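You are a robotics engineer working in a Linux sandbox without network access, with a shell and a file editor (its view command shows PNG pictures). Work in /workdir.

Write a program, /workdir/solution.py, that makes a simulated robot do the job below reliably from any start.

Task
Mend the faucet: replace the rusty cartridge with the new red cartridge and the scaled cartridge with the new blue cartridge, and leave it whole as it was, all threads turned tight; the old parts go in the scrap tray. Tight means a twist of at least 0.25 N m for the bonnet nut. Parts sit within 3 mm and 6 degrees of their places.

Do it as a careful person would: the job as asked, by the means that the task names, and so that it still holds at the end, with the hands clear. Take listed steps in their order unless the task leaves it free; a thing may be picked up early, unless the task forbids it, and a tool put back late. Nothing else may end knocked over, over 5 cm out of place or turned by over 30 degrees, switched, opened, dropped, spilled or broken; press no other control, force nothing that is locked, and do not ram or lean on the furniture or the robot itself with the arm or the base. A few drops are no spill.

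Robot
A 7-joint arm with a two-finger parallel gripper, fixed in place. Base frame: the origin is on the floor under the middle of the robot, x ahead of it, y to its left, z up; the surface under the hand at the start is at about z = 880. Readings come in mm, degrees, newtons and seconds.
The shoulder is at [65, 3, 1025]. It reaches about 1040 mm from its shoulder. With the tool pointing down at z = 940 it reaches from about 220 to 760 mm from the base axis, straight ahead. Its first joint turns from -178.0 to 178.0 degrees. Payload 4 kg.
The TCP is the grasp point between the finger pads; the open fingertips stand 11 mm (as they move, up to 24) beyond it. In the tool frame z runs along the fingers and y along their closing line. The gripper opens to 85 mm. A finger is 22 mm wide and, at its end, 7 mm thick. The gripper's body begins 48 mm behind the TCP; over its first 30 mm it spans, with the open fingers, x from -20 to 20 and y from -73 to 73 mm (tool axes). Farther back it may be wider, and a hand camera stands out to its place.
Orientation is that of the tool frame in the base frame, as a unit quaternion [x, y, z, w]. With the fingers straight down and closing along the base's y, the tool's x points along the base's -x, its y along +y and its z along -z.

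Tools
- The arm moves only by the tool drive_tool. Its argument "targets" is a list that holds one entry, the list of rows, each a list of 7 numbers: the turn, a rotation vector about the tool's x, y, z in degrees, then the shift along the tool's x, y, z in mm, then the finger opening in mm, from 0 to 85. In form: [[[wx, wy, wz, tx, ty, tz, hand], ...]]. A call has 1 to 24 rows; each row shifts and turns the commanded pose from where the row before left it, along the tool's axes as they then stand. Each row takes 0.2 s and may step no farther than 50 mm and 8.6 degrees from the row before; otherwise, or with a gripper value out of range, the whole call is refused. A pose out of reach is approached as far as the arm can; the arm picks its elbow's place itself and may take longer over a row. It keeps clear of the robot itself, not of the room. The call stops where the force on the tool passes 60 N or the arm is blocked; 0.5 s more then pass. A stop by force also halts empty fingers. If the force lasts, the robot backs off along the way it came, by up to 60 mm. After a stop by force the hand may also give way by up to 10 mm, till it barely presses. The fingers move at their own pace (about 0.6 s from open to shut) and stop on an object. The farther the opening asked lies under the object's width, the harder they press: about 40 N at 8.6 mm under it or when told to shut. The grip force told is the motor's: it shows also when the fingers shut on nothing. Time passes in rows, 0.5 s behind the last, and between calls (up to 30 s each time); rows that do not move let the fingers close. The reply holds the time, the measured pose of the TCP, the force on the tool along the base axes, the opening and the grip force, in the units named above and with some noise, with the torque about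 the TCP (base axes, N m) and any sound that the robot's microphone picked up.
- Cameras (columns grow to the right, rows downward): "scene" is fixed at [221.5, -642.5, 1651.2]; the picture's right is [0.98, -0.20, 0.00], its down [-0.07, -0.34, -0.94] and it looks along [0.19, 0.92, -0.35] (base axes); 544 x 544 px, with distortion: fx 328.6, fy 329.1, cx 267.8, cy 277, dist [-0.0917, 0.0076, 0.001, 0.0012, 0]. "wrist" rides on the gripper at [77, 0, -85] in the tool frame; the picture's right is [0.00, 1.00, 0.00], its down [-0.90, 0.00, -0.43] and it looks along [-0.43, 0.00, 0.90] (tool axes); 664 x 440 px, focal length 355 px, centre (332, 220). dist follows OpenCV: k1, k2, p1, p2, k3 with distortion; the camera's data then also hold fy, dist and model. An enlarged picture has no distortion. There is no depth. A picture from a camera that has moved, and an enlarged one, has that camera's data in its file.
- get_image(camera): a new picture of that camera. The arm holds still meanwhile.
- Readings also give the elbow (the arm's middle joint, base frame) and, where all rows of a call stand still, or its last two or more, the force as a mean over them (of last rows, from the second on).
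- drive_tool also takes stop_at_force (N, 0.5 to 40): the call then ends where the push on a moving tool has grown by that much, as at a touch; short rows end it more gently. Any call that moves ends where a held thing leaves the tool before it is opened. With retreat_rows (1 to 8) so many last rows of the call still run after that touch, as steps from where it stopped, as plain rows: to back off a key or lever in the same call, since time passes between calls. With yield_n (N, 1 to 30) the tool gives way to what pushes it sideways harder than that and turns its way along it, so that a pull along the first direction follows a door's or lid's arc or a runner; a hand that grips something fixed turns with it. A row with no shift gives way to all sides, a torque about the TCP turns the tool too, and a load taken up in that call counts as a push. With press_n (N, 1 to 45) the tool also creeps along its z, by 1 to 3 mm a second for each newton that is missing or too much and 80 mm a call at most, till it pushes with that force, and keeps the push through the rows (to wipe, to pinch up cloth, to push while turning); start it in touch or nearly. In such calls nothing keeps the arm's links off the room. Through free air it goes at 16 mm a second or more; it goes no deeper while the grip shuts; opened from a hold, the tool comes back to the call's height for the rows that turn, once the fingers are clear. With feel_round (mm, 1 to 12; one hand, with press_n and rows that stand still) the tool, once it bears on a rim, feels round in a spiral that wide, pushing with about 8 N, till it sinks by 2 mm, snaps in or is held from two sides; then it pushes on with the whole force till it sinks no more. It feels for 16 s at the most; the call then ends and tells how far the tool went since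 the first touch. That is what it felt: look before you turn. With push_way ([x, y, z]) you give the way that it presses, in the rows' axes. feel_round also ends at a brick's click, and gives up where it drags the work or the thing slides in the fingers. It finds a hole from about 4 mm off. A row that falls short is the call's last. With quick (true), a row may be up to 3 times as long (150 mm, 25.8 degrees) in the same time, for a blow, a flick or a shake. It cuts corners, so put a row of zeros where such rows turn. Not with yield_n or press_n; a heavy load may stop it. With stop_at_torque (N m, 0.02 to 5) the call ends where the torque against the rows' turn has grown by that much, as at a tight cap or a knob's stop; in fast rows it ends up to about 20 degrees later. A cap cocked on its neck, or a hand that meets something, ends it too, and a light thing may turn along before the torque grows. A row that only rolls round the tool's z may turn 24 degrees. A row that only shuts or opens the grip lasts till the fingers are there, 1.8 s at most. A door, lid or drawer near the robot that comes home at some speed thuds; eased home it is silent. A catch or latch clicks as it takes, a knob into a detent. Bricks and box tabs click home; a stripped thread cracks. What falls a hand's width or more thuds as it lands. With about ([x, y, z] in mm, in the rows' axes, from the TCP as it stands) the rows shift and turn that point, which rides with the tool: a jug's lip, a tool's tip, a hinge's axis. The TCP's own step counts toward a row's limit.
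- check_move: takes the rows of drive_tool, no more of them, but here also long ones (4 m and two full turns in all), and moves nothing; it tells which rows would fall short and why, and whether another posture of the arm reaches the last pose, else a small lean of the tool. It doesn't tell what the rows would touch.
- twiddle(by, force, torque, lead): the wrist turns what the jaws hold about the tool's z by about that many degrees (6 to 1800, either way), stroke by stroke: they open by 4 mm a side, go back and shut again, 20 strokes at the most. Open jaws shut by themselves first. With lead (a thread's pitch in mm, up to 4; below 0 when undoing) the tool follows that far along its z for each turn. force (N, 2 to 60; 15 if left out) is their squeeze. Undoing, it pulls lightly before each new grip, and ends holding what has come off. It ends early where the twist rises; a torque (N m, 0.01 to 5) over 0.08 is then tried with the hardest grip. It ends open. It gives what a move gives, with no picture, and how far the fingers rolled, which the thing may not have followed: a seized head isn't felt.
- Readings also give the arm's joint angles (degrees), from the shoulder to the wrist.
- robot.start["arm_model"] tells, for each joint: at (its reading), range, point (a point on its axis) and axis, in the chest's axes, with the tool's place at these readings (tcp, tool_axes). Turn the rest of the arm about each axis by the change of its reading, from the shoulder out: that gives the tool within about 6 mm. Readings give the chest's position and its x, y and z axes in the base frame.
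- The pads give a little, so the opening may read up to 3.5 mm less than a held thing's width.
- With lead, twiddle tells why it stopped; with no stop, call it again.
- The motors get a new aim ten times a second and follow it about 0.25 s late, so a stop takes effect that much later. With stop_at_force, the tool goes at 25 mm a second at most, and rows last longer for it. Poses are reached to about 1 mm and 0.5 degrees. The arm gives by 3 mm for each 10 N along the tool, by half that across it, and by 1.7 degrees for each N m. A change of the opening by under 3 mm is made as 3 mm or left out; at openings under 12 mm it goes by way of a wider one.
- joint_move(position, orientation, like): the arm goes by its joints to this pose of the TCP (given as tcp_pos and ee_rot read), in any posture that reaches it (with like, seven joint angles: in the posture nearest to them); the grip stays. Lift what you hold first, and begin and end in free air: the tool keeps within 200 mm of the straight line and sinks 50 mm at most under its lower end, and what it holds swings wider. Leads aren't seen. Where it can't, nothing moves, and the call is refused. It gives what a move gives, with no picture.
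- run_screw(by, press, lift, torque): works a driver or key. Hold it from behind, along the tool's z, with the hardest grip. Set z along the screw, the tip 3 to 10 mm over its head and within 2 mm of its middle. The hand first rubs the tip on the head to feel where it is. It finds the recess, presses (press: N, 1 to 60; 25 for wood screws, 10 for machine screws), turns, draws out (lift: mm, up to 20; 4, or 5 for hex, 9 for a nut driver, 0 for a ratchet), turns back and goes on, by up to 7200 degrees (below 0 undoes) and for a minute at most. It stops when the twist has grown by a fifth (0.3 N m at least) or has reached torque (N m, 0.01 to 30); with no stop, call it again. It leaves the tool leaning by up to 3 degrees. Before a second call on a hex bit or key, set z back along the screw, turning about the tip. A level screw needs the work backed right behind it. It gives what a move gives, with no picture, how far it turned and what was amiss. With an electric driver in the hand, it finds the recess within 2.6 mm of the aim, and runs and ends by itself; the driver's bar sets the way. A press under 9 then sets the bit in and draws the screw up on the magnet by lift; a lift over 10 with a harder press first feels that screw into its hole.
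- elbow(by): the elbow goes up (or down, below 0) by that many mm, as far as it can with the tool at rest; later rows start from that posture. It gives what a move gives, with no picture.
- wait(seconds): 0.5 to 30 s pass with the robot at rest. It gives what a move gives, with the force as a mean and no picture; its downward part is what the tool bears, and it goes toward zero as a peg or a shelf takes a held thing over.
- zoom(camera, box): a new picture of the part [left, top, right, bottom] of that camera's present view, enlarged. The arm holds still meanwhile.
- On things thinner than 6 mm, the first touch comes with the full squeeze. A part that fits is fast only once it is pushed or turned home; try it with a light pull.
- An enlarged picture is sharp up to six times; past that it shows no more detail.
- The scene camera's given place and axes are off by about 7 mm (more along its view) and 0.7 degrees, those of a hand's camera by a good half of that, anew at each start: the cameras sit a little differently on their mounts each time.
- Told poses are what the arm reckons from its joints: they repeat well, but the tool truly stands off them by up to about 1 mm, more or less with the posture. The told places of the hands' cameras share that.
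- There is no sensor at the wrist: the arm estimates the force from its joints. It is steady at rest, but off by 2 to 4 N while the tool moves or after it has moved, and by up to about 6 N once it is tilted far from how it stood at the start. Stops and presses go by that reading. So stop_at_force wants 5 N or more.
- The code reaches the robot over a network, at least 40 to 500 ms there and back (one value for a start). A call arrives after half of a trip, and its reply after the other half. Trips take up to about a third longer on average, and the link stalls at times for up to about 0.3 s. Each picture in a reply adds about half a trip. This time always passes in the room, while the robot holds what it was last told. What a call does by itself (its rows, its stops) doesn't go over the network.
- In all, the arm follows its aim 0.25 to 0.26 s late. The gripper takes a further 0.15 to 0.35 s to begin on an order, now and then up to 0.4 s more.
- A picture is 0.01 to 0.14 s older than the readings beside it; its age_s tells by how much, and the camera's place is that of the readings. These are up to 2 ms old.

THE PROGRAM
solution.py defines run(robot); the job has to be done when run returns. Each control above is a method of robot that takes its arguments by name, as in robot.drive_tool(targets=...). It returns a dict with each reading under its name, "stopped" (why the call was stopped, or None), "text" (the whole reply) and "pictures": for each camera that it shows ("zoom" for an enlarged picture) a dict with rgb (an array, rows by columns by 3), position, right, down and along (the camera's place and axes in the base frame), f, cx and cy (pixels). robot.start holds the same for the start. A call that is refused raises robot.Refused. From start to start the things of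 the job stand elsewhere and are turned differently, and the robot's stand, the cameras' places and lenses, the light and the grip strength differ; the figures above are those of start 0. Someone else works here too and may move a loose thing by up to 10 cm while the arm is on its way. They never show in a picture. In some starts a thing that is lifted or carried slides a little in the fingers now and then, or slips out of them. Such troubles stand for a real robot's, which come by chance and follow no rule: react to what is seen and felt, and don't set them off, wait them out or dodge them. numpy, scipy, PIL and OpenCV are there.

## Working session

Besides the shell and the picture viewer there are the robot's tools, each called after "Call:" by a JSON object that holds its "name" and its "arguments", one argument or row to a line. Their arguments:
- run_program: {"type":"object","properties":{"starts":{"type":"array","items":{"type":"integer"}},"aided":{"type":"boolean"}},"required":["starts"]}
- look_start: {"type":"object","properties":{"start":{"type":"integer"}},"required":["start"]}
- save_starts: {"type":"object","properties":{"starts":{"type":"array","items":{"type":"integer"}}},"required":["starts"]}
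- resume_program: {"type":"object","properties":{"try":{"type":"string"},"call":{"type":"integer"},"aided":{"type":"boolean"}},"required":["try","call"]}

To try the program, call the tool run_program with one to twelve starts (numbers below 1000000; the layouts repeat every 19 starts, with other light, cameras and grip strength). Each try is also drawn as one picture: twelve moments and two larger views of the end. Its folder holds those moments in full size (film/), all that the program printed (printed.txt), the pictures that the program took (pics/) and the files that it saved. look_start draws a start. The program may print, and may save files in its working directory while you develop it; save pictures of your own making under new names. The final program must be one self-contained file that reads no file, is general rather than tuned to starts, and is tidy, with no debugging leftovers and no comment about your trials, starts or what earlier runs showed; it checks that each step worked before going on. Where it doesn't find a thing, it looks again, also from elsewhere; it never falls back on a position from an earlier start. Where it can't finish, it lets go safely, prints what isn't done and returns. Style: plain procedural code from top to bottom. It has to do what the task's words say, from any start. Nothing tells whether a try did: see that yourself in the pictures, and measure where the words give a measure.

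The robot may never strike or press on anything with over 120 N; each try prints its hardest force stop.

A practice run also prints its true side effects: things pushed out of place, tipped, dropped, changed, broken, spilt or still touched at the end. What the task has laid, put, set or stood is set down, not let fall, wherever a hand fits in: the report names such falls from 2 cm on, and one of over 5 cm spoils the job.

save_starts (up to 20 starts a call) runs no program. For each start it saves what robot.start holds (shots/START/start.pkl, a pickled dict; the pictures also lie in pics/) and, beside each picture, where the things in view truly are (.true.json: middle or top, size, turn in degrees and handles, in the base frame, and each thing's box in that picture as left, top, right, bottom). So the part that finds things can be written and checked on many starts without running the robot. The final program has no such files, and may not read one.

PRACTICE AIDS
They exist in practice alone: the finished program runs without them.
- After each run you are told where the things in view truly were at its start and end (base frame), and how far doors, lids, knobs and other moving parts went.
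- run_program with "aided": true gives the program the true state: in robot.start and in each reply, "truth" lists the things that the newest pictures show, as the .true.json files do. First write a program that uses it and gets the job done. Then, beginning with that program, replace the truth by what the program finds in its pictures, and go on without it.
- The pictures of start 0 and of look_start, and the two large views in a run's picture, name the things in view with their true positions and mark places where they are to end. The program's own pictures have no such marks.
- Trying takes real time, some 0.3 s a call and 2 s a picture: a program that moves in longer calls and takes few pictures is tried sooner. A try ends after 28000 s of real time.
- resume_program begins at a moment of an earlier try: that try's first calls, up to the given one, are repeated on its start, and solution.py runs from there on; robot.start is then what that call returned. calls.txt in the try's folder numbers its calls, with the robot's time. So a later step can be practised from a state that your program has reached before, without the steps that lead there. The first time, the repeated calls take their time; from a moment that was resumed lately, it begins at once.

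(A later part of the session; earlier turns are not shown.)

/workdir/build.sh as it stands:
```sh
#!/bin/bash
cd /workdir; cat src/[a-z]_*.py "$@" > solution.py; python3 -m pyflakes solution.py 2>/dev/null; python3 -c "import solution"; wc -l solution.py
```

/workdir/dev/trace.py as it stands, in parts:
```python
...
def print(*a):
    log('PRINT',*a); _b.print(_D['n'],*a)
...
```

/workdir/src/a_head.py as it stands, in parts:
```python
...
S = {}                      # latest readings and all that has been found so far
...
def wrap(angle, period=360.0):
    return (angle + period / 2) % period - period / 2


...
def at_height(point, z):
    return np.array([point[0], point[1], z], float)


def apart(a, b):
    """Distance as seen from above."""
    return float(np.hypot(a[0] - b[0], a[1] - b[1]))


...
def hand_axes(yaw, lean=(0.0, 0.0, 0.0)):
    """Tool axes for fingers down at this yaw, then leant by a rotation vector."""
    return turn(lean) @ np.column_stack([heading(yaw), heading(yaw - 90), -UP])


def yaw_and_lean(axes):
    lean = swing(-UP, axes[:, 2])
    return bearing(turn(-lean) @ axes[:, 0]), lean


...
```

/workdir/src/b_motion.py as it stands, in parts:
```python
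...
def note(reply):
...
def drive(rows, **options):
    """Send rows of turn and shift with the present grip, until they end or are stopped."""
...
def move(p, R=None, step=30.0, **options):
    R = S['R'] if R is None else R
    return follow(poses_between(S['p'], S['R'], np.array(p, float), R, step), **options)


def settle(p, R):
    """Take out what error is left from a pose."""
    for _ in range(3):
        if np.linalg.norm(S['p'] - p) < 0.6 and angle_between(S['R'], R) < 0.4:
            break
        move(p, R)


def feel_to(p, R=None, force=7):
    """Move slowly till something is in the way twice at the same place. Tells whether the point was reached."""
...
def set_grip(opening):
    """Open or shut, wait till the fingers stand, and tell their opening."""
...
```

View /workdir/v/z.png

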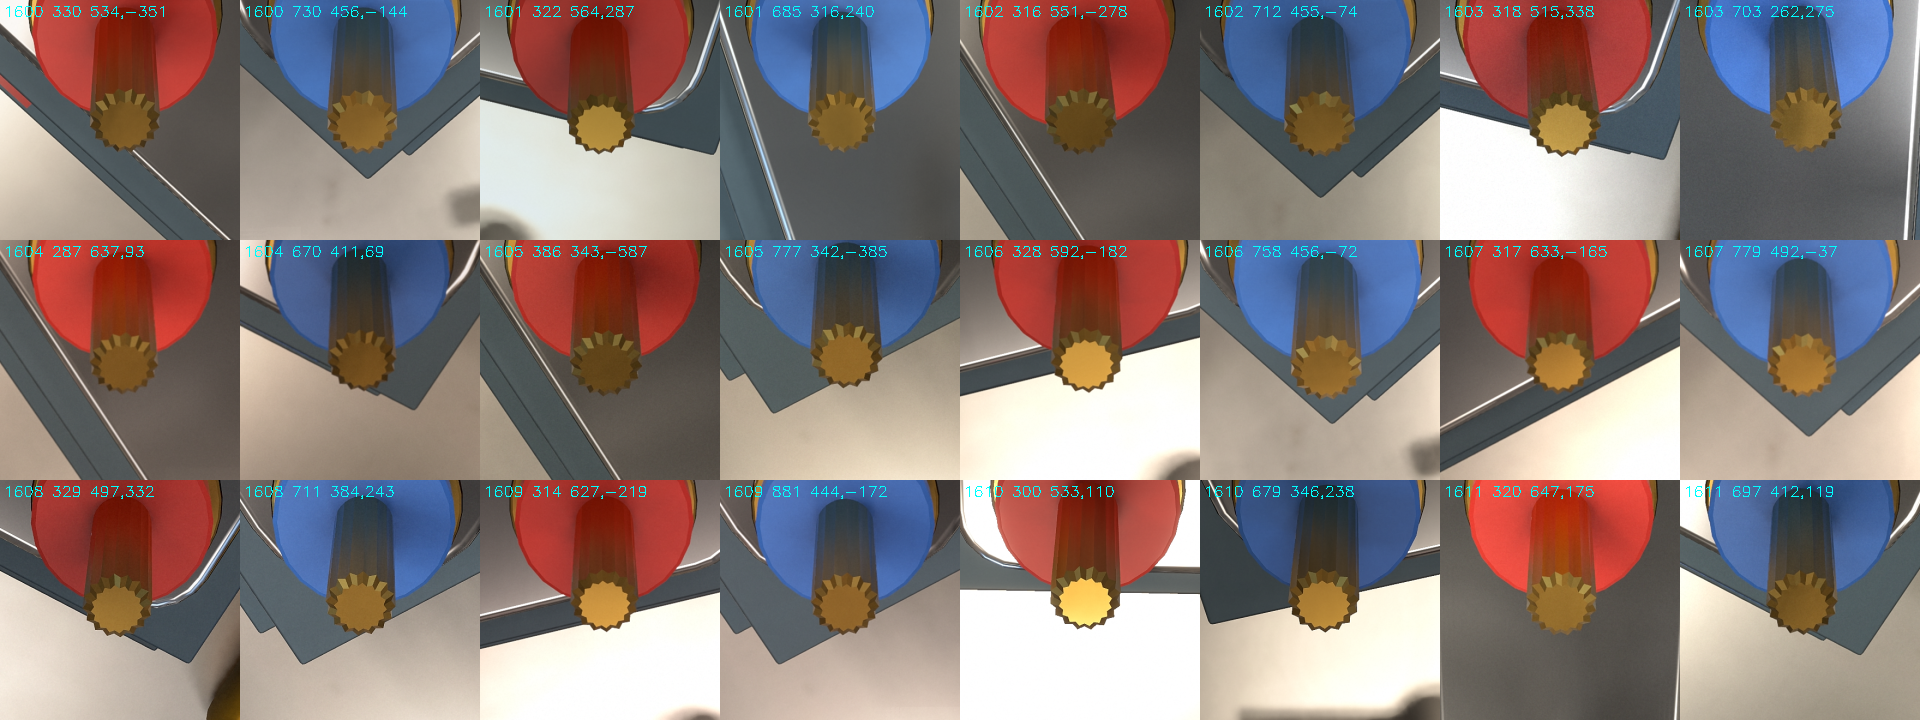

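View /workdir/runs/068_start1609/film.png

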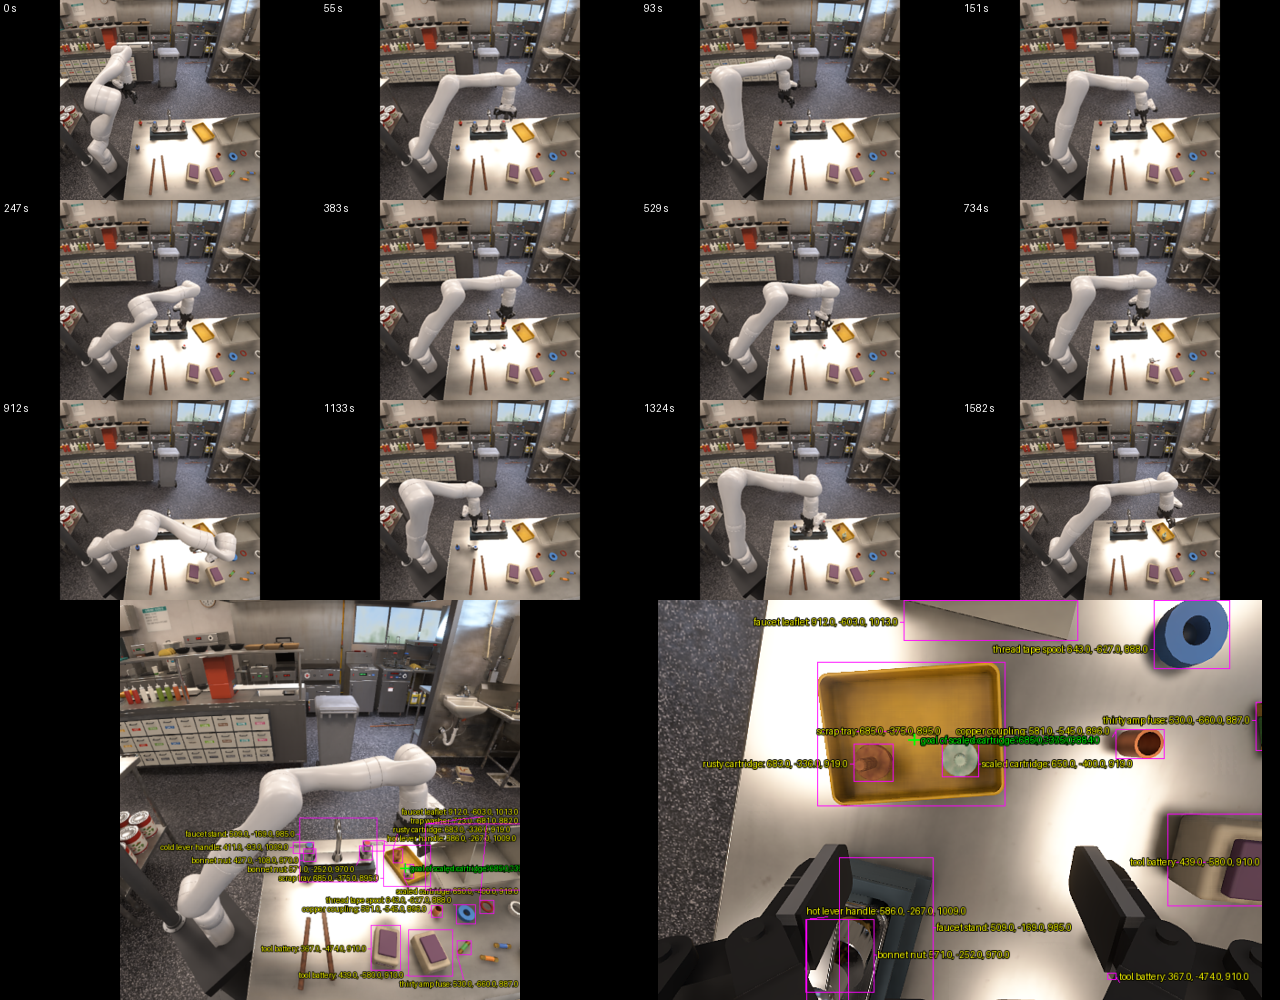

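View /workdir/runs/068_start1607/film.png

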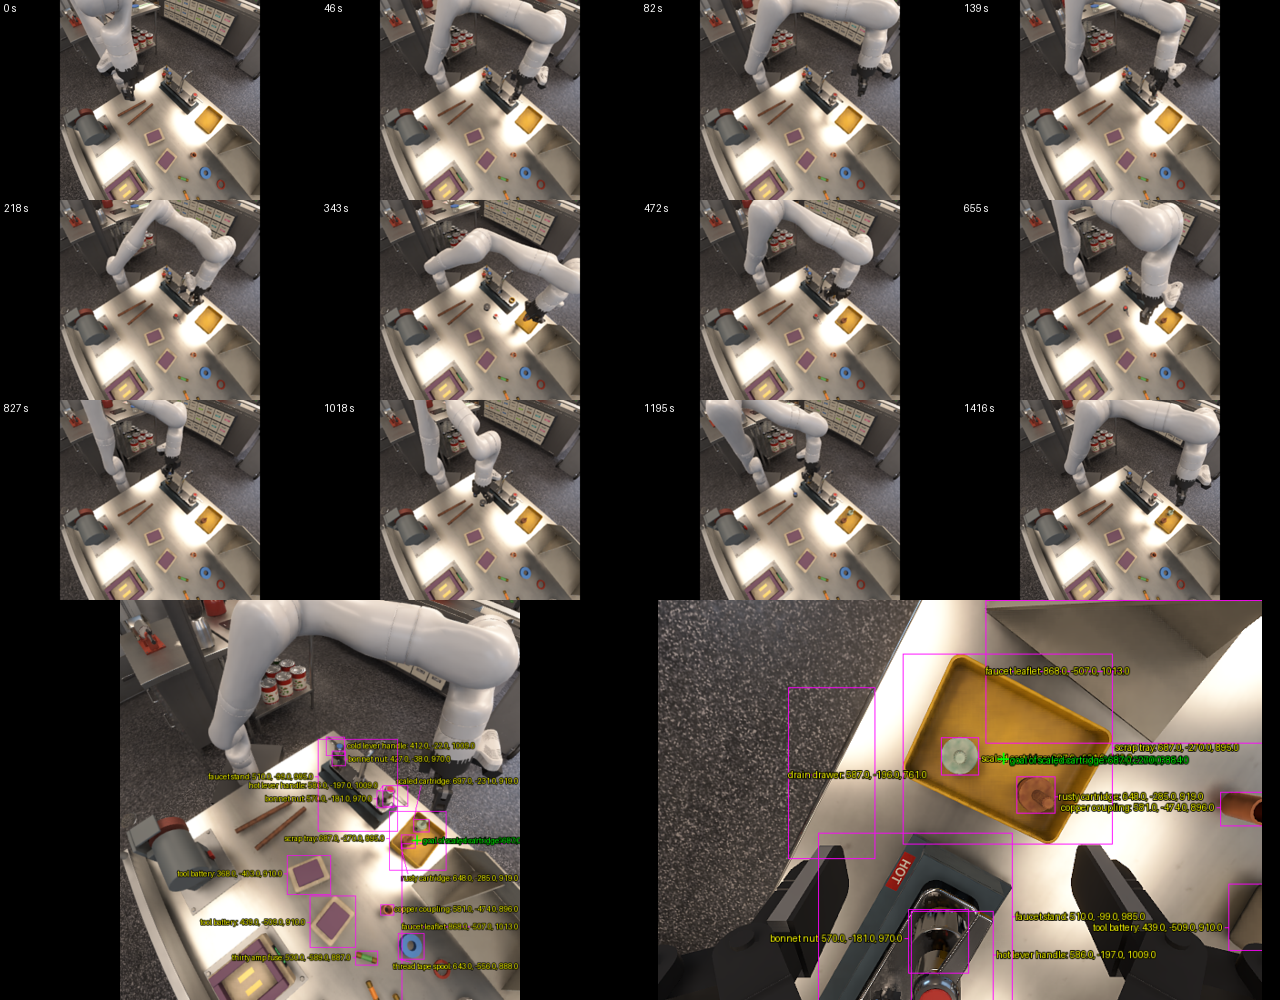

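```bash
cd /workdir && cat src/i_screw.py && cat src/h_carry.py
```

```text
# ---------------------------------------------------------------- turning the nuts

def free_sweep(side):
    """The first and last yaw of the widest roll that the open hand can make round this valve's nut."""
    p = at_height(S['valves'][side]['seat']['foot'], S['bench'] + NUT['seated'] + NUT_GRIP)
    blocks, points = obstacles(parts_at(side)), hand_points(NUT_OPENING)
    sweeps = [[]]
    for yaw in azimuth(p) + np.arange(5 - ROLL_RANGE, ROLL_RANGE, 5):
        if room(blocks, points, [(p, hand_axes(yaw))]) > 9:
            sweeps[-1].append(yaw)
        else:
            sweeps.append([])
    widest = max(sweeps, key=len)
    if len(widest) < 10:
        raise Trouble(f'the hand has no room to turn the {side} bonnet nut')
    return widest[0], widest[-1]


def pull_tight(sweep, idle):
    """Roll the gripped nut on by small steps till the mean of three readings, less the idle one, shows it tight.
    The aim sinks under load, as weak fingers slip short of it. Tells how far the hand rolled, and the twist if tight."""
    least, aim = TIGHT_TORQUE
    twists = [0.0, 0.0]
    for rolled in range(2, int(min(sweep, 90)), 2):
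        drive([[0, 0, 2, 0, 0, 0], [0] * 6, [0] * 6])
        twists.append(S['twist'] - idle)
        twist = np.mean(twists[-3:])
        if min(twist, twists[-1]) > aim:
            return rolled, twist
        aim = max(aim - 0.02 * (twist > least - 0.1), least)
    return rolled, 0.0


def turn_nut(side, angle):
    """Turn a nut stroke by stroke: undo it by this angle, or (below 0) do it up. Tells its twist if it came tight."""
    nut, way = S['valves'][side]['nut'], np.sign(angle)
    first, last = free_sweep(side)[::int(way)]
    seated = S['bench'] + NUT['seated']
    S['grip'] = NUT_OPENING
    if apart(S['p'], nut['foot']) > 3:
        travel(at_height(nut['foot'], clear_height(side) + TIP), hand_axes(first))
    move(at_height(nut['foot'], S['p'][2]), hand_axes(first))
    if not feel_to(nut['foot'] + NUT_GRIP * UP):
        move(at_height(S['p'], clear_height(side) + TIP))
        raise Trouble(f"the fingers met something on their way round the {nut['name']}")
    turned, snug, twist, idle = 0.0, False, 0.0, []
    while turned < abs(angle) - 5 and not twist:
        settle(nut['foot'] + NUT_GRIP * UP, hand_axes(first))
        idle.append(S['twist'])
        if abs(set_grip(0) - NUT_WIDTH) > 4:
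            break
        if way > 0:
            stroke, _ = roll(min(last - first, angle - turned), 14, THREAD_PITCH)
        elif snug:
            (stroke, twist), snug = pull_tight(first - last, np.mean(idle)), False
        else:
            drive([[0, 0, 0, 0, 0, 1.0]])
            stroke, snug = roll(last - first, 10 if turned + first - last < 750 else 3.4, THREAD_PITCH,
                                stop_at_torque=SNUG_TORQUE * (1 if turned < 1400 else 0.7))
        turned += stroke
        height = nut['foot'][2] + way * stroke / 360 * THREAD_PITCH
        nut['foot'] = at_height(nut['foot'], seated if twist else np.clip(height, seated, seated + THREAD_LENGTH))
        set_grip(NUT_OPENING)
        if turned < abs(angle) - 5 and not twist:
            roll(-way * max(stroke, 1), 22)
    move(at_height(S['p'], clear_height(side) + TIP))
    return twist * (turned > 600)


# ---------------------------------------------------------------- picking up and putting down

def points_of(part):
    return part_points(part['shape'], part['foot'], part['axes'])


def clear_height(place, without=None):
    """The height at which a fingertip or a foot passes over this place."""
    if place in S['valves']:
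        return 14 + max(part['foot'][2] + part['shape']['top'] for part in parts_at(place) if part is not without)
    if place == 'astray':
        under = [side for side, valve in S['valves'].items() if apart(valve['seat']['foot'], without['foot']) < 45]
        return max([22 + points_of(without)[:, 2].min()] + [clear_height(side) for side in under])
    return S['bench'] + 14 + (TRAY_HEIGHT if place == 'tray' else 0)


def effort(p, R):
    return abs(last_joint(p, R) - last_joint(S['p'], S['R']))


def hazard(blocks, points, poses):
    """A cost for the hand in these poses, for coming near things or near a failed try; without end if it cannot be there."""
    p, R = poses[0]
    if not all(reachable(*pose) for pose in poses) or p[2] + (points[points[:, 2] < -20] @ R[2]).min() < S['bench'] + 3:
        return np.inf
    spare = room(blocks, points, poses, -4)
    if spare < -4:
        return np.inf
    misses = sum(np.linalg.norm(p - q) < 25 and R[:, 2] @ Q[:, 2] > 0.95 and abs(R[:, 1] @ Q[:, 1]) > 0.9
                 for q, Q in S['misses'])
    tightness = 150 * max(11 - spare, 0) + (LAST_RESORT - 1000 * spare) * (spare < 2)
    return tightness + 200 * cluttered(points, p, R) + 1500 * misses


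def best_placing(part, grasp, place, goals, limit=np.inf):
    """The best way, under this cost, to set down a part that is held by this grasp: cost, hand pose and spot."""
    blocks = obstacles([part] + (parts_at(place) if place in S['valves'] else []))
    offset, axes = grasp['hold']
    stand, upright = offset + axes @ grasp['stance'][0], axes @ grasp['stance'][1]
    points, best = hand_points(grasp['open']), (limit, None, None, None)
    for cost, spot, spin in goals:
        if cost >= best[0]:
            break
        R = turn(spin * UP) @ upright.T
        p = spot - R @ stand
        cost += 0.4 * effort(p, R)
        if cost < best[0]:
            cost += hazard(blocks, points, [(p, R), (p + (clear_height(place, part) - spot[2]) * UP, R)])
            best = min(best, (cost, p, R, spot), key=by_first)
    return best


def approaches(part):
    """Tool axes for gripping a part, each with the direction that is to end upward: its own z, or else another."""
    axes = part['axes']
    axis, frames = axes[:, 2], []
    for twist in range(0, 360, 15):
        level = hand_axes(bearing(axis) + twist)
        own = axes @ turn([0 if axis[2] > 0 else 180, 0, 0]) @ hand_axes(twist)
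        if abs(axis[2]) < 0.7:
            frames += [(level, axis), (level, unit(UP - axis * axis[2]))]
        else:
            frames.append((own, axis * np.sign(axis[2])))
        if axis[2] <= -0.7 and (part['shape'] is not HANDLE or abs(own[:, 1] @ axes[:, 0]) > 0.99):
            frames += [(own, own[:, 0]), (own, -own[:, 0])]
        if 0.25 < abs(axis[2]) < 0.99:
            frames.append((level, UP))
    for (frame, up), pitch in product(frames, range(-60, 61, 12)):
        R = frame @ turn([0, pitch, 0])
        if min(-R[2, 2], -R[:, 2] @ up) > 0.48 and abs(R[:, 1] @ up) < 0.25:
            yield R, up


def tips_clear(points, p, R, up, width, shallow):
    """The TCP, moved from p till the fingertips stay over the part's underside."""
    tips = np.array([(x, y, fingertip(width) - 0.5) for x in (-11, 11) for y in (-width / 2, width / 2)]) @ R.T
    for way, gap in ((UP, 1 + shallow), (up, 1)):
        p = p + way * max((points @ way).min() + gap - ((p + tips) @ way).min(), 0)
    return p


def between_pads(points, tip, R):
    """For fingertips that end at this point: the TCP in the middle of what lies in their way, its width there, and
    how far inside the pads' rims it is touched."""
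    x, y, z = ((points - tip) @ R).T
    depth = np.minimum(11 - np.abs(x), -z)
    y, depth = y[depth > -2], depth[depth > -2]
    if len(y) < 2 or not 8 < np.ptp(y) < 79:
        return tip, 0, 0
    p = tip + (y.min() + y.max()) / 2 * R[:, 1] - fingertip(np.ptp(y)) * R[:, 2]
    return p, np.ptp(y), min(depth[y < y.min() + 1].max(), depth[y > y.max() - 1].max())


def grips(part, R, up, lay, across):
    """Where a hand with these axes may grip a part: a cost, the TCP, the width, and whether it is a mere pinch."""
    shape, foot, axis = part['shape'], part['foot'], part['axes'][:, 2]
    points = part_points(shape, foot, part['axes'], 9)
    for (index, (height, width)), shallow in product(enumerate(shape['grips']), (0, 10) * across):
        yield 600 * index + 150 * shallow, tips_clear(points, foot + height * axis, R, up, width, shallow), width, False
    reaches = [(0, -25 * UP)] * (not across) + [(700, 10 * R[:, 2]), (1000, 4 * R[:, 2])] * lay
    for height, (cost, reach) in product(np.linspace(3, shape['top'] - 3, 5), reaches):
        shut = tips_clear(points, foot + height * axis + reach - TIP * R[:, 2], R, up, 0, 0)
        p, width, depth = between_pads(points, shut + TIP * R[:, 2], R)
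        if depth > 3.5:
            yield cost + 50 * max(10 - depth, 0) ** 2, tips_clear(points, p, R, up, width, 0), width, cost > 0


def grasps(part, lay):
    """Ways to grip a part and then to lay it down, or else to stand it up, each with a cost."""
    shape, foot, axes = part['shape'], part['foot'], part['axes']
    points = points_of(part)
    for R, up in approaches(part):
        along_axis, along_lever = abs(R[:, 1] @ axes[:, 2]), abs(R[:, 1] @ axes[:, 0]) * (shape is HANDLE)
        across = bool(max(along_axis, along_lever) < 0.3)
        skewed = not across and max(along_axis, along_lever) < 0.97
        ends_upright, as_it_is = up @ axes[:, 2] > 0.9999, up[2] > 0.9 and abs(up @ axes[:, 2]) > 0.25
        if (lay and ends_upright and not as_it_is) or (not lay and (skewed or not ends_upright)):
            continue
        stance = (np.zeros(3), np.eye(3))
        if lay:
            spot = points.mean(0) + ((points - points.mean(0)) @ up).min() * up
            level = axes[:, 2] if abs(up @ axes[:, 2]) < 0.95 else axes[:, 1]
            level = unit(level - (level @ up) * up)
            stance = ((spot - foot) @ axes, axes.T @ np.column_stack([level, np.cross(up, level), up]))
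        leans = np.degrees(np.arccos(np.clip([-R[2, 2], -R[:, 2] @ up], -1, 1)))
        cost = 15 * leans.sum() + 20 * np.ptp(leans) + 2000 * abs(R[2, 1]) + 1500 * skewed
        cost += 1150 * (along_axis + along_lever) if across else 1000
        cost += 2000 * (1 + part['tries']) * (lay and as_it_is)
        for more, p, width, pinch in grips(part, R, up, lay, across):
            grasp = {'p': p, 'R': R, 'hold': ((foot - p) @ R, R.T @ axes), 'stance': stance, 'width': width,
                     'plain': across and not (more or lay), 'unsure': skewed or pinch, 'pinch': pinch, 'lay': lay}
            more += effort(p, R)
            if shape is HANDLE and part['place'] in S['valves']:
                more += 12 * max(apart(p - HAND_LENGTH * R[:, 2], SHOULDER) - STRONG_REACH, 0)
            for slack in (17, 8):
                yield cost + more + 60 * (17 - slack), dict(grasp, open=min(width + slack, 85))


def best_grasp(part, place, goals, limit):
    """The plainest grasp, under this cost, that has room both here and at the goal, or None."""
    blocks, best = obstacles(beside(part)), (limit, None)
    top = max(points_of(part)[:, 2].max() + 14, clear_height(part['place'], part))
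    for cost, grasp in sorted(grasps(part, place == 'aside'), key=by_first):
        p, R = grasp['p'], grasp['R']
        if cost + goals[0][0] >= best[0] or not (grasp['plain'] or {place, part['place']}.isdisjoint(S['valves'])):
            continue
        tip, half = fingertip(grasp['width']), grasp['open'] / 2
        if room(blocks, box_points((-11, 11), (-half, half), (tip, tip), pitch=4), [(p, R)]) < 0:
            continue        # something else would come between the fingers
        near = p - 25 * grasp['pinch'] * R[:, 2]
        above = at_height(near, max(top + TIP + 3, near[2]))
        grasp['way'] = np.array([above, near, p] if grasp['pinch'] else [above, p])
        cost += hazard(blocks, hand_points(grasp['open']), [(q, R) for q in (p, near, (near + above) / 2, above)])
        if cost < best[0]:
            cost += 100 * np.clip(10 - room(blocks, hand_points(grasp['width']), [(near + 80 * UP, R)]), 0, 15)
            more, there, _, _ = best_placing(part, grasp, place, goals, best[0] - cost)
            if there is not None:
                best = (cost + more, grasp)
    return best[1]


def draw_off(part):
    """Free the held part from its valve by a light pull, else by short brisk ones. Tells whether it came."""
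    p, R = S['p'], S['R']
    if feel_to(p + 8 * UP, R, force=10):
        return True
    for step in () if part['shape'] is NUT else (6, 9, 17):
        move(p + 16 * UP, R, step)
        if S['p'][2] - p[2] > 12 and S['force'][2] > -12:
            return True
        move(p, R, step=4)
    return False


def way_out(part):
    """The shift that takes a part out from under the stand's top plate."""
    along, front, height = from_faucet(points_of(part))
    low = (np.abs(along) < TOP_PLATE[1]) & (height < TOP_PLATE[3] + 3)
    depth = np.max(TOP_PLATE[2] + 5 - np.abs(front[low]), initial=0)
    return depth * np.sign(front.mean()) * heading(faucet_line() + 90)


def reach_round(part, way, R):
    """Feel along the way to where the open fingers are round the part; go back if they meet something."""
    settle(way[0], R)
    for count, point in enumerate(way[1:]):
        if not feel_to(point, R):
            follow([(passed, R) for passed in way[count::-1]])
            raise Trouble(f"the fingers met something on their way round the {part['name']}")
    settle(way[-1], R)


def pick_up(part, grasp):
    """Take a part by this grasp and lift it clear."""
    source, way, R = part['place'], grasp['way'], grasp['R']
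    S['grip'] = grasp['open']
    S['misses'].append((grasp['p'], R))
    travel(way[0], R)
    if source != 'astray':
        found = sight(part, 6)
        if not found or (source in S['valves'] and apart(found[0], part['foot']) > 2.5):
            raise Trouble(f"the {part['name']} has moved")
        if source not in S['valves']:
            way = way + found[0] - part['foot']
            part['foot'], part['axes'] = found
    reach_round(part, way, R)
    if (4 if grasp['unsure'] else grasp['width'] - 4) < set_grip(0) < grasp['width'] + 4:
        offset = (part['foot'] - S['p']) @ S['R']
        grasp.update(width=S['width'], hold=(np.array([offset[0], grasp['hold'][0][1], offset[2]]), S['R'].T @ part['axes']))
        out = way_out(part) * (source == 'astray')
        clear = S['p'] + out + (clear_height(source, part) - points_of(part)[:, 2].min()) * UP
        S['held'] = part
        part.update(place='hand', grasp=grasp)
        if out.any():
            feel_to(S['p'] + out + UP, force=10)
        if source in ('bench', 'tray') or draw_off(part):
            S['misses'].pop()
            return move(clear, R, step=5)
        S['held'], part['place'] = None, source
    set_grip(grasp['open'])
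    follow([(point, R) for point in way[-2::-1]])
    if part['shape'] is NUT and source in S['valves']:
        turn_nut(source, 360)
    raise Trouble(f"the {part['name']} did not come along")


def has_slid(part):
    """See whether the held part has slid between the fingers; if so, take note of how it sits now."""
    shape, (offset, axes) = part['shape'], part['grasp']['hold']
    view = look_closely(S['p'] + S['R'] @ (offset + shape['top'] / 2 * axes[:, 2]), 72 if shape is HANDLE else 42)
    p, R = S['p'], S['R']
    foot, axes = p + R @ offset, R @ axes
    shifts, turns = R.T[[0, 2]], [R[:, 1], axes[:, 2]] if shape is HANDLE else [R[:, 1]]
    near = fit_finely([view], shape, foot, axes, shifts, turns)
    pivots = [turn(pitch * R[:, 1]) for pitch in range(-24, 25, 6)]
    far = max((fit_shift(view, shape, p + Q @ (foot - p) + sag * R[:, 2], Q @ axes, 14, R[:, [0, 2, 1]])
               for Q in pivots for sag in (0, 16)), key=by_first)
    far = fit_finely([view], shape, *far[1:], shifts, turns)
    share, new_foot, new_axes = far if far[0] > near[0] + 0.08 else near
    shift, depthwise = new_foot - foot, unit(foot + 0.8 * shape['top'] * axes[:, 2] - view['p'])
    shift -= 0.7 * (shift @ depthwise) * depthwise      # one picture tells depth poorly
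    slid = share > 0.4 and (np.linalg.norm(shift) > 2.3 or angle_between(axes, new_axes) > 3.5)
    if slid:
        part['grasp']['hold'] = ((new_foot - p) @ R, R.T @ new_axes)
    return slid


def hover(part, place, goals):
    """Carry the held part to just over the best of the goals: the hand's pose for setting it down, and the spot."""
    _, p, R, spot = best_placing(part, part['grasp'], place, goals)
    if spot is None:
        raise Trouble(f"the hand has no room to put the {part['name']} down")
    above = p + (clear_height(place) - spot[2]) * UP
    try:
        travel(above, R)
    except Trouble:
        if S['held']:
            S['misses'].append((p, R))
        raise
    settle(above, R)
    return p, R, spot


def put_down(part, place, goals):
    """Carry the held part to one of the goals, lower it by touch and let go."""
    shape, grasp, on_valve = part['shape'], part['grasp'], place in S['valves']
    p, R, spot = hover(part, place, goals)
    if not grasp['lay'] and (has_slid(part) or abs(S['width'] - grasp['width']) > 5):
        if on_valve:
            raise Trouble(f"the {part['name']} has slid in the fingers")
        p, R, spot = hover(part, place, sorted([(5 * apart(goal[1], spot), *goal[1:]) for goal in goals], key=by_first))
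    if place == 'tray' and tray_has_moved(look()):
        raise Trouble('the scrap tray has moved')
    above, down = S['p'], [float(x) for x in -R[2]]
    feel_to(p - 5 * UP, R)
    if on_valve and S['p'][2] - p[2] > 4.5:
        drive([[0] * 6] * 2, press_n=12, feel_round=3, push_way=down)
    short = S['p'][2] - p[2] > (4.5 if on_valve else 8)
    if short and (on_valve or place == 'tray'):
        move(above, R, step=5)
        S['misses'].append((p, R))
        raise Trouble(f"the {part['name']} met something on its way down")
    if on_valve and shape is not NUT:
        drive([[0] * 6] * 10, press_n=15, push_way=down)
        move(S['p'] + 0.3 * UP * max(S['force'][2] - 3, 0))
    part.update(foot=p + R @ grasp['hold'][0], axes=R @ grasp['hold'][1])
    S['held'], part['place'] = None, 'astray' if short or grasp['lay'] else place
    set_grip(grasp['open'])
    move(at_height(S['p'], max(clear_height(place), points_of(part)[:, 2].max() + 14) + TIP + 3))


def goals_at(part, place):
    if place in ('bench', 'aside'):
        return bench_goals(part, place == 'aside')
    if place == 'tray':
        find_tray()
        return tray_goals(part)
    check_valve(place)
    if part['shape'] is CARTRIDGE:
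        find_ports(part)
    return valve_goals(part, place)


def stages(part, place):
    """Where a part may go next on its way to a place, the best first, each with the most that a grasp may cost."""
    if part['place'] == 'astray':
        part['tries'] += 1
        return [('bench', min(3000 + 2000 * part['tries'], LAST_RESORT / 2)), ('aside', np.inf)]
    part['tries'] = 0
    direct = part['place'] == 'bench' if place in S['valves'] else place == 'tray'
    places = [place] * direct + ['bench'] + ['aside'] * (part['place'] == 'bench')
    return list(zip(places, [LAST_RESORT / 2] * (len(places) - 1) + [np.inf]))


def carry(part, place):
    """Take a part one stage nearer to its place: straight there, else by way of the bench. Tells where it went."""
    if S['held']:
        goal = 'aside' if part['grasp']['lay'] else 'bench' if place in S['valves'] else place
        put_down(part, goal, goals_at(part, goal))
        if goal == 'bench' and len(S['misses']) > 1:
            part['place'] = 'astray'        # it may not stand the way up that it is thought to
        return goal
    for goal, limit in stages(part, place):
        goals = goals_at(part, goal)
        grasp = best_grasp(part, goal, goals, limit)
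        if grasp:
            pick_up(part, grasp)
            put_down(part, goal, goals)
            return goal
    if place == 'tray' and within_tray(middle_of(part)):
        part['place'] = place
        return place
    raise Trouble(f"the hand has no room to take the {part['name']}")


def bring(part, place):
    """Take a part to the bench, the tray or a valve, and see that it is there."""
    went, lost, S['misses'] = None if place in S['valves'] else place, 0, []
    for _ in range(30):
        try:
            if not S['held']:
                locate(part)
                if part['place'] == place and (went == place or place == 'bench'):
                    return
            went = None
            went = carry(part, place)
        except Trouble as trouble:
            lost = lost + 1 if part['place'] == 'lost' else 0
            if lost > 5:
                raise
            print(f'Trying again: {trouble}.')
    raise Trouble(f"the {part['name']} could not be brought to its place")
```

```bash
cd /workdir && for s in 1603 1609 1611; do echo == $s; grep -n "\[\[\[0, 0, 2\|0, 0, 2, 0" runs/068_start$s/calls.txt | awk -F: '{print $1}' | tr '\n' ' '; echo; done; sed -n 1,5p runs/068_start1603/calls.txt | cut -c1-220; cat src/b_motion.py
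```

```text
== 1603

== 1609

== 1611

1 1.2 s drive_tool
2 1.3 s get_image
3 1.5 s get_image
4 16.6 s joint_move
5 16.7 s get_image
# ---------------------------------------------------------------- motion

def note(reply):
    S['p'] = np.array(reply['tcp_pos'], float)
    S['R'] = Rotation.from_quat(reply['ee_rot']).as_matrix()
    S['force'] = np.array(reply['force'], float)
    S['twist'] = reply['wrist_torque'][2]
    S['width'] = reply['grip_width']
    S['joints'] = np.array(reply['joint angles'], float)
    S['elbow'] = np.array(reply['elbow'], float)
    return reply


def drive(rows, **options):
    """Send rows of turn and shift with the present grip, until they end or are stopped."""
    rows = [[float(x) for x in row] + [float(S['grip'])] for row in rows]
    for first in range(0, len(rows), 24):
        reply = note(S['robot'].drive_tool(targets=[rows[first:first + 24]], **options))
        if S['held'] and (S['width'] < 4 or 'left the tool' in (reply['stopped'] or '')):
            part, S['held'] = S['held'], None
            part.update(place='lost', foot=S['p'])
            raise Trouble(f"the {part['name']} slipped out of the fingers")
        if reply['stopped']:
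            break
    return reply


def rest(rows=2):
    return drive([[0] * 6] * rows)


def poses_between(p0, R0, p1, R1, step=40.0):
    """Poses along a straight line; the hand rolls the way that keeps the last joint in range."""
    (yaw0, lean0), (yaw1, lean1) = yaw_and_lean(R0), yaw_and_lean(R1)
    roll = last_joint(p1, R1) - last_joint(p0, R0) + wrap(azimuth(p1) - azimuth(p0))
    roll += wrap(yaw1 - yaw0 - roll)
    if abs(wrap(roll)) < 10:
        roll = wrap(roll)
    count = int(max(1, np.ceil(np.linalg.norm(p1 - p0) / step),
                    np.ceil((abs(roll) + np.linalg.norm(lean1 - lean0)) / 8.2)))
    return [(p0 + (p1 - p0) * k, hand_axes(yaw0 + roll * k, lean0 + (lean1 - lean0) * k))
            for k in np.arange(1, count + 1) / count]


def follow(poses, **options):
    """Drive through these poses, with further ones put in where a step is too long."""
    rows, p, R = [], S['p'], S['R']
    for goal in poses:
        for q, Q in poses_between(p, R, *goal, step=45.0):
            rows.append([*Rotation.from_matrix(R.T @ Q).as_rotvec(degrees=True), *(R.T @ (q - p))])
            p, R = q, Q
    return drive(rows, **options)


def move(p, R=None, step=30.0, **options):
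    R = S['R'] if R is None else R
    return follow(poses_between(S['p'], S['R'], np.array(p, float), R, step), **options)


def settle(p, R):
    """Take out what error is left from a pose."""
    for _ in range(3):
        if np.linalg.norm(S['p'] - p) < 0.6 and angle_between(S['R'], R) < 0.4:
            break
        move(p, R)


def feel_to(p, R=None, force=7):
    """Move slowly till something is in the way twice at the same place. Tells whether the point was reached."""
    for attempt in range(6):
        before = S['p']
        if not move(p, R, step=4, stop_at_force=force)['stopped']:
            return True
        if attempt and np.linalg.norm(S['p'] - before) < 0.8:
            break
    return False


def roll(angle, rate, lead=0.0, **options):
    """Roll the hand, anticlockwise as seen from above, rising by `lead` a turn. Tells how far, and if it stopped."""
    count = int(np.ceil(abs(angle) / rate))
    before = yaw_and_lean(S['R'])[0]
    reply = drive([[0, 0, -angle / count, 0, 0, -lead * angle / count / 360]] * count, **options)
    return abs(angle / 2 + wrap(yaw_and_lean(S['R'])[0] - before - angle / 2)), bool(reply['stopped'])


def set_grip(opening):
    """Open or shut, wait till the fingers stand, and tell their opening."""
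    S['grip'] = opening
    rest(1)
    for _ in range(5):
        before = S['width']
        rest(2)
        if abs(S['width'] - before) < 0.6:
            break
    return S['width']


def swing_to(p, R):
    """Go there by the joints, into the plain posture with the elbow on top."""
    like = [azimuth(p), 10, 0, 75, 0, 95, last_joint(p, R)]
    note(S['robot'].joint_move(position=[float(x) for x in p], like=[float(x) for x in like],
                               orientation=[float(x) for x in Rotation.from_matrix(R).as_quat()]))
```

```bash
cd /workdir && ls runs/068_start1603 && python3 - <<'E'
import glob,json,os,numpy as np
for s in (1603,1609,1611):
    L=[l.split() for l in open(f'runs/068_start{s}/calls.txt')]
    # runs of many drive calls followed by pictures
    out=[];n=0
    for k,l in enumerate(L):
        if l[3]=='drive_tool': n+=1
        else:
            if n>35: out.append((int(L[k-1][0]),n,L[k-1][1]))
            n=0
    print(s,out)
E
```

```text
calls.txt
film
film.png
pics
printed.txt
solution.py
1603 [(180, 47, '274.5'), (398, 87, '611.5'), (550, 70, '822.6'), (789, 111, '1184.0')]
1609 [(172, 44, '262.5'), (375, 73, '572.6'), (729, 77, '1182.6'), (958, 112, '1506.9')]
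1611 [(184, 44, '269.5'), (387, 72, '576.5'), (550, 80, '793.4'), (821, 105, '1186.9')]
```

```bash
cd /workdir && cat > dev/y15.py <<'E'


def run(robot):
    S.update(robot=robot, grip=58, held=None); note(robot.start)
    def nut():
        T=robot.get_image(camera='wrist')['truth']
        return min([t for t in T if t['name']=='bonnet nut'],key=lambda t:apart(t['centre'],S['p']))
    def yaw(): return yaw_and_lean(S['R'])[0]
    t=nut(); c=np.array(t['centre'],float); y=yaw()
    R=hand_axes(y+wrap(t['yaw']+15-y,30)); p=at_height(c,981.3)
    move(at_height(c,S['p'][2]),R); print('before',t['yaw'],t['centre']); feel_to(p); settle(p,R); set_grip(0); y0=yaw()
    q=[];a=[]
    for k in range(30):
        r=drive([[0,0,-2,0,0,0]]+[[0]*6]*2); q.append(r['wrist_torque'][2]); a.append(wrap(yaw()-y0))
    idle=np.mean(q[-12:]); print('idle %.2f'%idle,' '.join('%.0f:%.2f'%(x,idle-v) for x,v in zip(a,q)))
    set_grip(58); move(at_height(c,1060)); print('after',nut()['yaw'])
E
./build.sh dev/y15.py
```

```text
1977 solution.py
```

Call:
{"name": "resume_program", "arguments": {
  "try": "068_start1603",
  "call": 789,
  "aided": true
}}

```text
start 1603: the program ran to its end; ended at 1235 s after 40 calls; force stops 0; side effects: none; picture: runs/069_start1603/film.png
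truly, at the start (base frame, mm): red cartridge middle [244.0, 300.0, 915.0], turned -147.0 degrees; blue cartridge middle [371.0, 146.0, 915.0], turned 45.0 degrees; bonnet nut middle [532.0, 275.0, 970.0], turned -180.0 degrees; hot lever handle middle [553.0, 275.0, 1009.0], turned -180.0 degrees; bonnet nut middle [328.0, 275.0, 970.0], turned -180.0 degrees; cold lever handle middle [307.0, 275.0, 1009.0], turned -180.0 degrees; rusty cartridge middle [532.0, 275.0, 979.0], turned -180.0 degrees; faucet scrap top [647.0, 190.0, 884.0], turned -176.0 degrees; tool battery middle [545.0, -25.0, 910.0], turned -17.0 degrees; copper pipe piece middle [377.0, 0.0, 887.0], turned 94.0 degrees; copper pipe piece middle [308.0, -20.0, 887.0], turned 83.0 degrees; faucet stand middle [430.0, 290.0, 985.0], turned -180.0 degrees; tool battery middle [670.0, -50.0, 910.0], turned 9.0 degrees; scrap tray middle [647.0, 190.0, 895.0], turned -176.0 degrees; copper coupling middle [746.0, 75.0, 896.0], turned 25.0 degrees; thirty amp fuse middle [791.0, -42.0, 887.0], turned 32.0 degrees
truly, at the end (base frame, mm): blue cartridge middle [329.0, 276.0, 979.0], turned -180.0 degrees; bonnet nut middle [531.0, 275.0, 970.0], turned 169.0 degrees; hot lever handle middle [553.0, 275.0, 1009.0], turned -180.0 degrees; bonnet nut middle [328.0, 275.0, 970.0], turned -115.0 degrees; cold lever handle middle [270.0, 160.0, 894.0], turned 165.0 degrees; rusty cartridge middle [630.0, 154.0, 919.0], turned 160.0 degrees; scaled cartridge middle [626.0, 226.0, 919.0], turned 140.0 degrees; faucet scrap top [647.0, 190.0, 884.0], turned -176.0 degrees; faucet stand middle [430.0, 290.0, 985.0], turned 180.0 degrees; copper pipe piece middle [377.0, 0.0, 887.0], turned 94.0 degrees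; copper pipe piece middle [308.0, -20.0, 887.0], turned 83.0 degrees; scrap tray middle [647.0, 190.0, 895.0], turned -176.0 degrees; tool battery middle [545.0, -25.0, 910.0], turned -17.0 degrees
before -174.0 [328.0, 275.0, 970.0]
idle -0.10 1:0.61 3:0.32 5:0.42 7:0.27 10:0.18 12:-0.13 14:0.06 16:-0.11 18:-0.07 20:-0.08 22:-0.19 24:-0.05 26:-0.16 28:-0.13 30:-0.01 32:-0.12 34:0.06 36:-0.12 38:-0.09 40:0.07 42:-0.05 44:-0.11 46:-0.03 48:-0.06 50:-0.02 52:0.04 54:-0.04 56:0.05 58:0.12 60:0.08
after -115.0
```

Call:
{"name": "resume_program", "arguments": {
  "try": "068_start1609",
  "call": 375,
  "aided": true
}}

```text
start 1609: the program ran to its end; ended at 621 s after 40 calls; force stops 0; side effects: none; picture: runs/070_start1609/film.png
truly, at the start (base frame, mm): red cartridge middle [409.0, 41.0, 915.0], turned -32.0 degrees; blue cartridge middle [254.0, -111.0, 915.0], turned 128.0 degrees; bonnet nut middle [570.0, -252.0, 970.0], turned 135.0 degrees; hot lever handle middle [586.0, -267.0, 1009.0], turned 135.0 degrees; bonnet nut middle [427.0, -108.0, 970.0], turned 135.0 degrees; cold lever handle middle [411.0, -93.0, 1009.0], turned 135.0 degrees; faucet scrap top [685.0, -375.0, 884.0], turned 154.0 degrees; faucet stand middle [509.0, -169.0, 985.0], turned 135.0 degrees
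truly, at the end (base frame, mm): red cartridge middle [571.0, -252.0, 979.0], turned -48.0 degrees; blue cartridge middle [254.0, -111.0, 915.0], turned 128.0 degrees; bonnet nut middle [570.0, -252.0, 970.0], turned -160.0 degrees; hot lever handle middle [496.0, -355.0, 894.0], turned 120.0 degrees; rusty cartridge middle [683.0, -336.0, 919.0], turned 120.0 degrees; faucet scrap top [685.0, -375.0, 884.0], turned 154.0 degrees; faucet stand middle [509.0, -169.0, 985.0], turned 135.0 degrees; scrap tray middle [685.0, -375.0, 895.0], turned 154.0 degrees; tool battery middle [368.0, -474.0, 910.0], turned -62.0 degrees; copper coupling middle [581.0, -545.0, 896.0], turned -20.0 degrees; copper pipe piece middle [267.0, -337.0, 887.0], turned 49.0 degrees; tool battery middle [439.0, -580.0, 910.0], turned -36.0 degrees; copper pipe piece middle [204.0, -303.0, 887.0], turned 38.0 degrees; thread tape spool middle [643.0, -627.0, 888.0], turned 18.0 degrees; thirty amp fuse middle [530.0, -660.0, 887.0], turned -13.0 degrees
before 140.0 [570.0, -252.0, 970.0]
idle -0.05 1:0.75 3:0.57 5:0.66 7:0.57 9:0.25 12:0.19 14:0.31 16:0.00 18:-0.07 20:-0.04 22:-0.09 24:-0.09 26:0.10 28:-0.05 30:0.00 32:-0.03 34:0.06 36:0.09 38:-0.02 40:-0.02 42:0.06 44:-0.12 46:0.02 48:-0.04 50:-0.01 52:0.05 54:0.06 56:0.00 58:-0.01 60:0.03
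after -160.0
```

Call:
{"name": "resume_program", "arguments": {
  "try": "068_start1611",
  "call": 821,
  "aided": true
}}

```text
start 1611: the program ran to its end; ended at 1236 s after 42 calls; force stops 0; side effects: none; picture: runs/071_start1611/film.png
truly, at the start (base frame, mm): red cartridge middle [299.0, 259.0, 915.0], turned -52.0 degrees; blue cartridge middle [234.0, 266.0, 915.0], turned 85.0 degrees; bonnet nut middle [582.0, 175.0, 970.0], turned -180.0 degrees; hot lever handle middle [603.0, 175.0, 1009.0], turned -180.0 degrees; bonnet nut middle [378.0, 175.0, 970.0], turned -180.0 degrees; cold lever handle middle [357.0, 175.0, 1009.0], turned -180.0 degrees; faucet scrap top [701.0, 166.0, 884.0], turned 173.0 degrees; faucet stand middle [480.0, 190.0, 985.0], turned -180.0 degrees; copper pipe piece middle [427.0, -100.0, 887.0], turned 94.0 degrees; copper pipe piece middle [358.0, -120.0, 887.0], turned 83.0 degrees; tool battery middle [595.0, -125.0, 910.0], turned -17.0 degrees
truly, at the end (base frame, mm): blue cartridge middle [379.0, 174.0, 979.0], turned -1.0 degrees; bonnet nut middle [582.0, 175.0, 970.0], turned -174.0 degrees; hot lever handle middle [603.0, 175.0, 1009.0], turned 179.0 degrees; bonnet nut middle [378.0, 175.0, 970.0], turned -97.0 degrees; cold lever handle middle [361.0, 66.0, 894.0], turned 149.0 degrees; rusty cartridge middle [679.0, 133.0, 919.0], turned -180.0 degrees; scaled cartridge middle [685.0, 205.0, 919.0], turned 140.0 degrees; faucet scrap top [701.0, 166.0, 884.0], turned 173.0 degrees; faucet stand middle [480.0, 190.0, 985.0], turned -180.0 degrees; copper pipe piece middle [427.0, -100.0, 887.0], turned 94.0 degrees; copper pipe piece middle [358.0, -120.0, 887.0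], turned 83.0 degrees; scrap tray middle [701.0, 166.0, 895.0], turned 173.0 degrees; tool battery middle [595.0, -125.0, 910.0], turned -17.0 degrees
before -157.0 [378.0, 175.0, 970.0]
idle -0.04 1:0.79 3:0.68 5:0.69 8:0.17 10:0.47 12:0.04 14:-0.02 16:-0.03 18:0.12 20:0.06 22:0.10 24:0.05 27:0.07 28:0.01 30:0.01 32:-0.04 34:-0.08 36:0.01 38:0.11 40:-0.02 43:-0.04 44:-0.06 46:0.08 48:-0.10 50:-0.03 52:-0.04 54:-0.04 56:-0.07 58:0.04 60:0.13
after -97.0
```

```bash
cd /workdir && ./build.sh && cmp solution.py old/solution_final_068.py && echo plain build restored
```

```text
1961 solution.py
plain build restored
```

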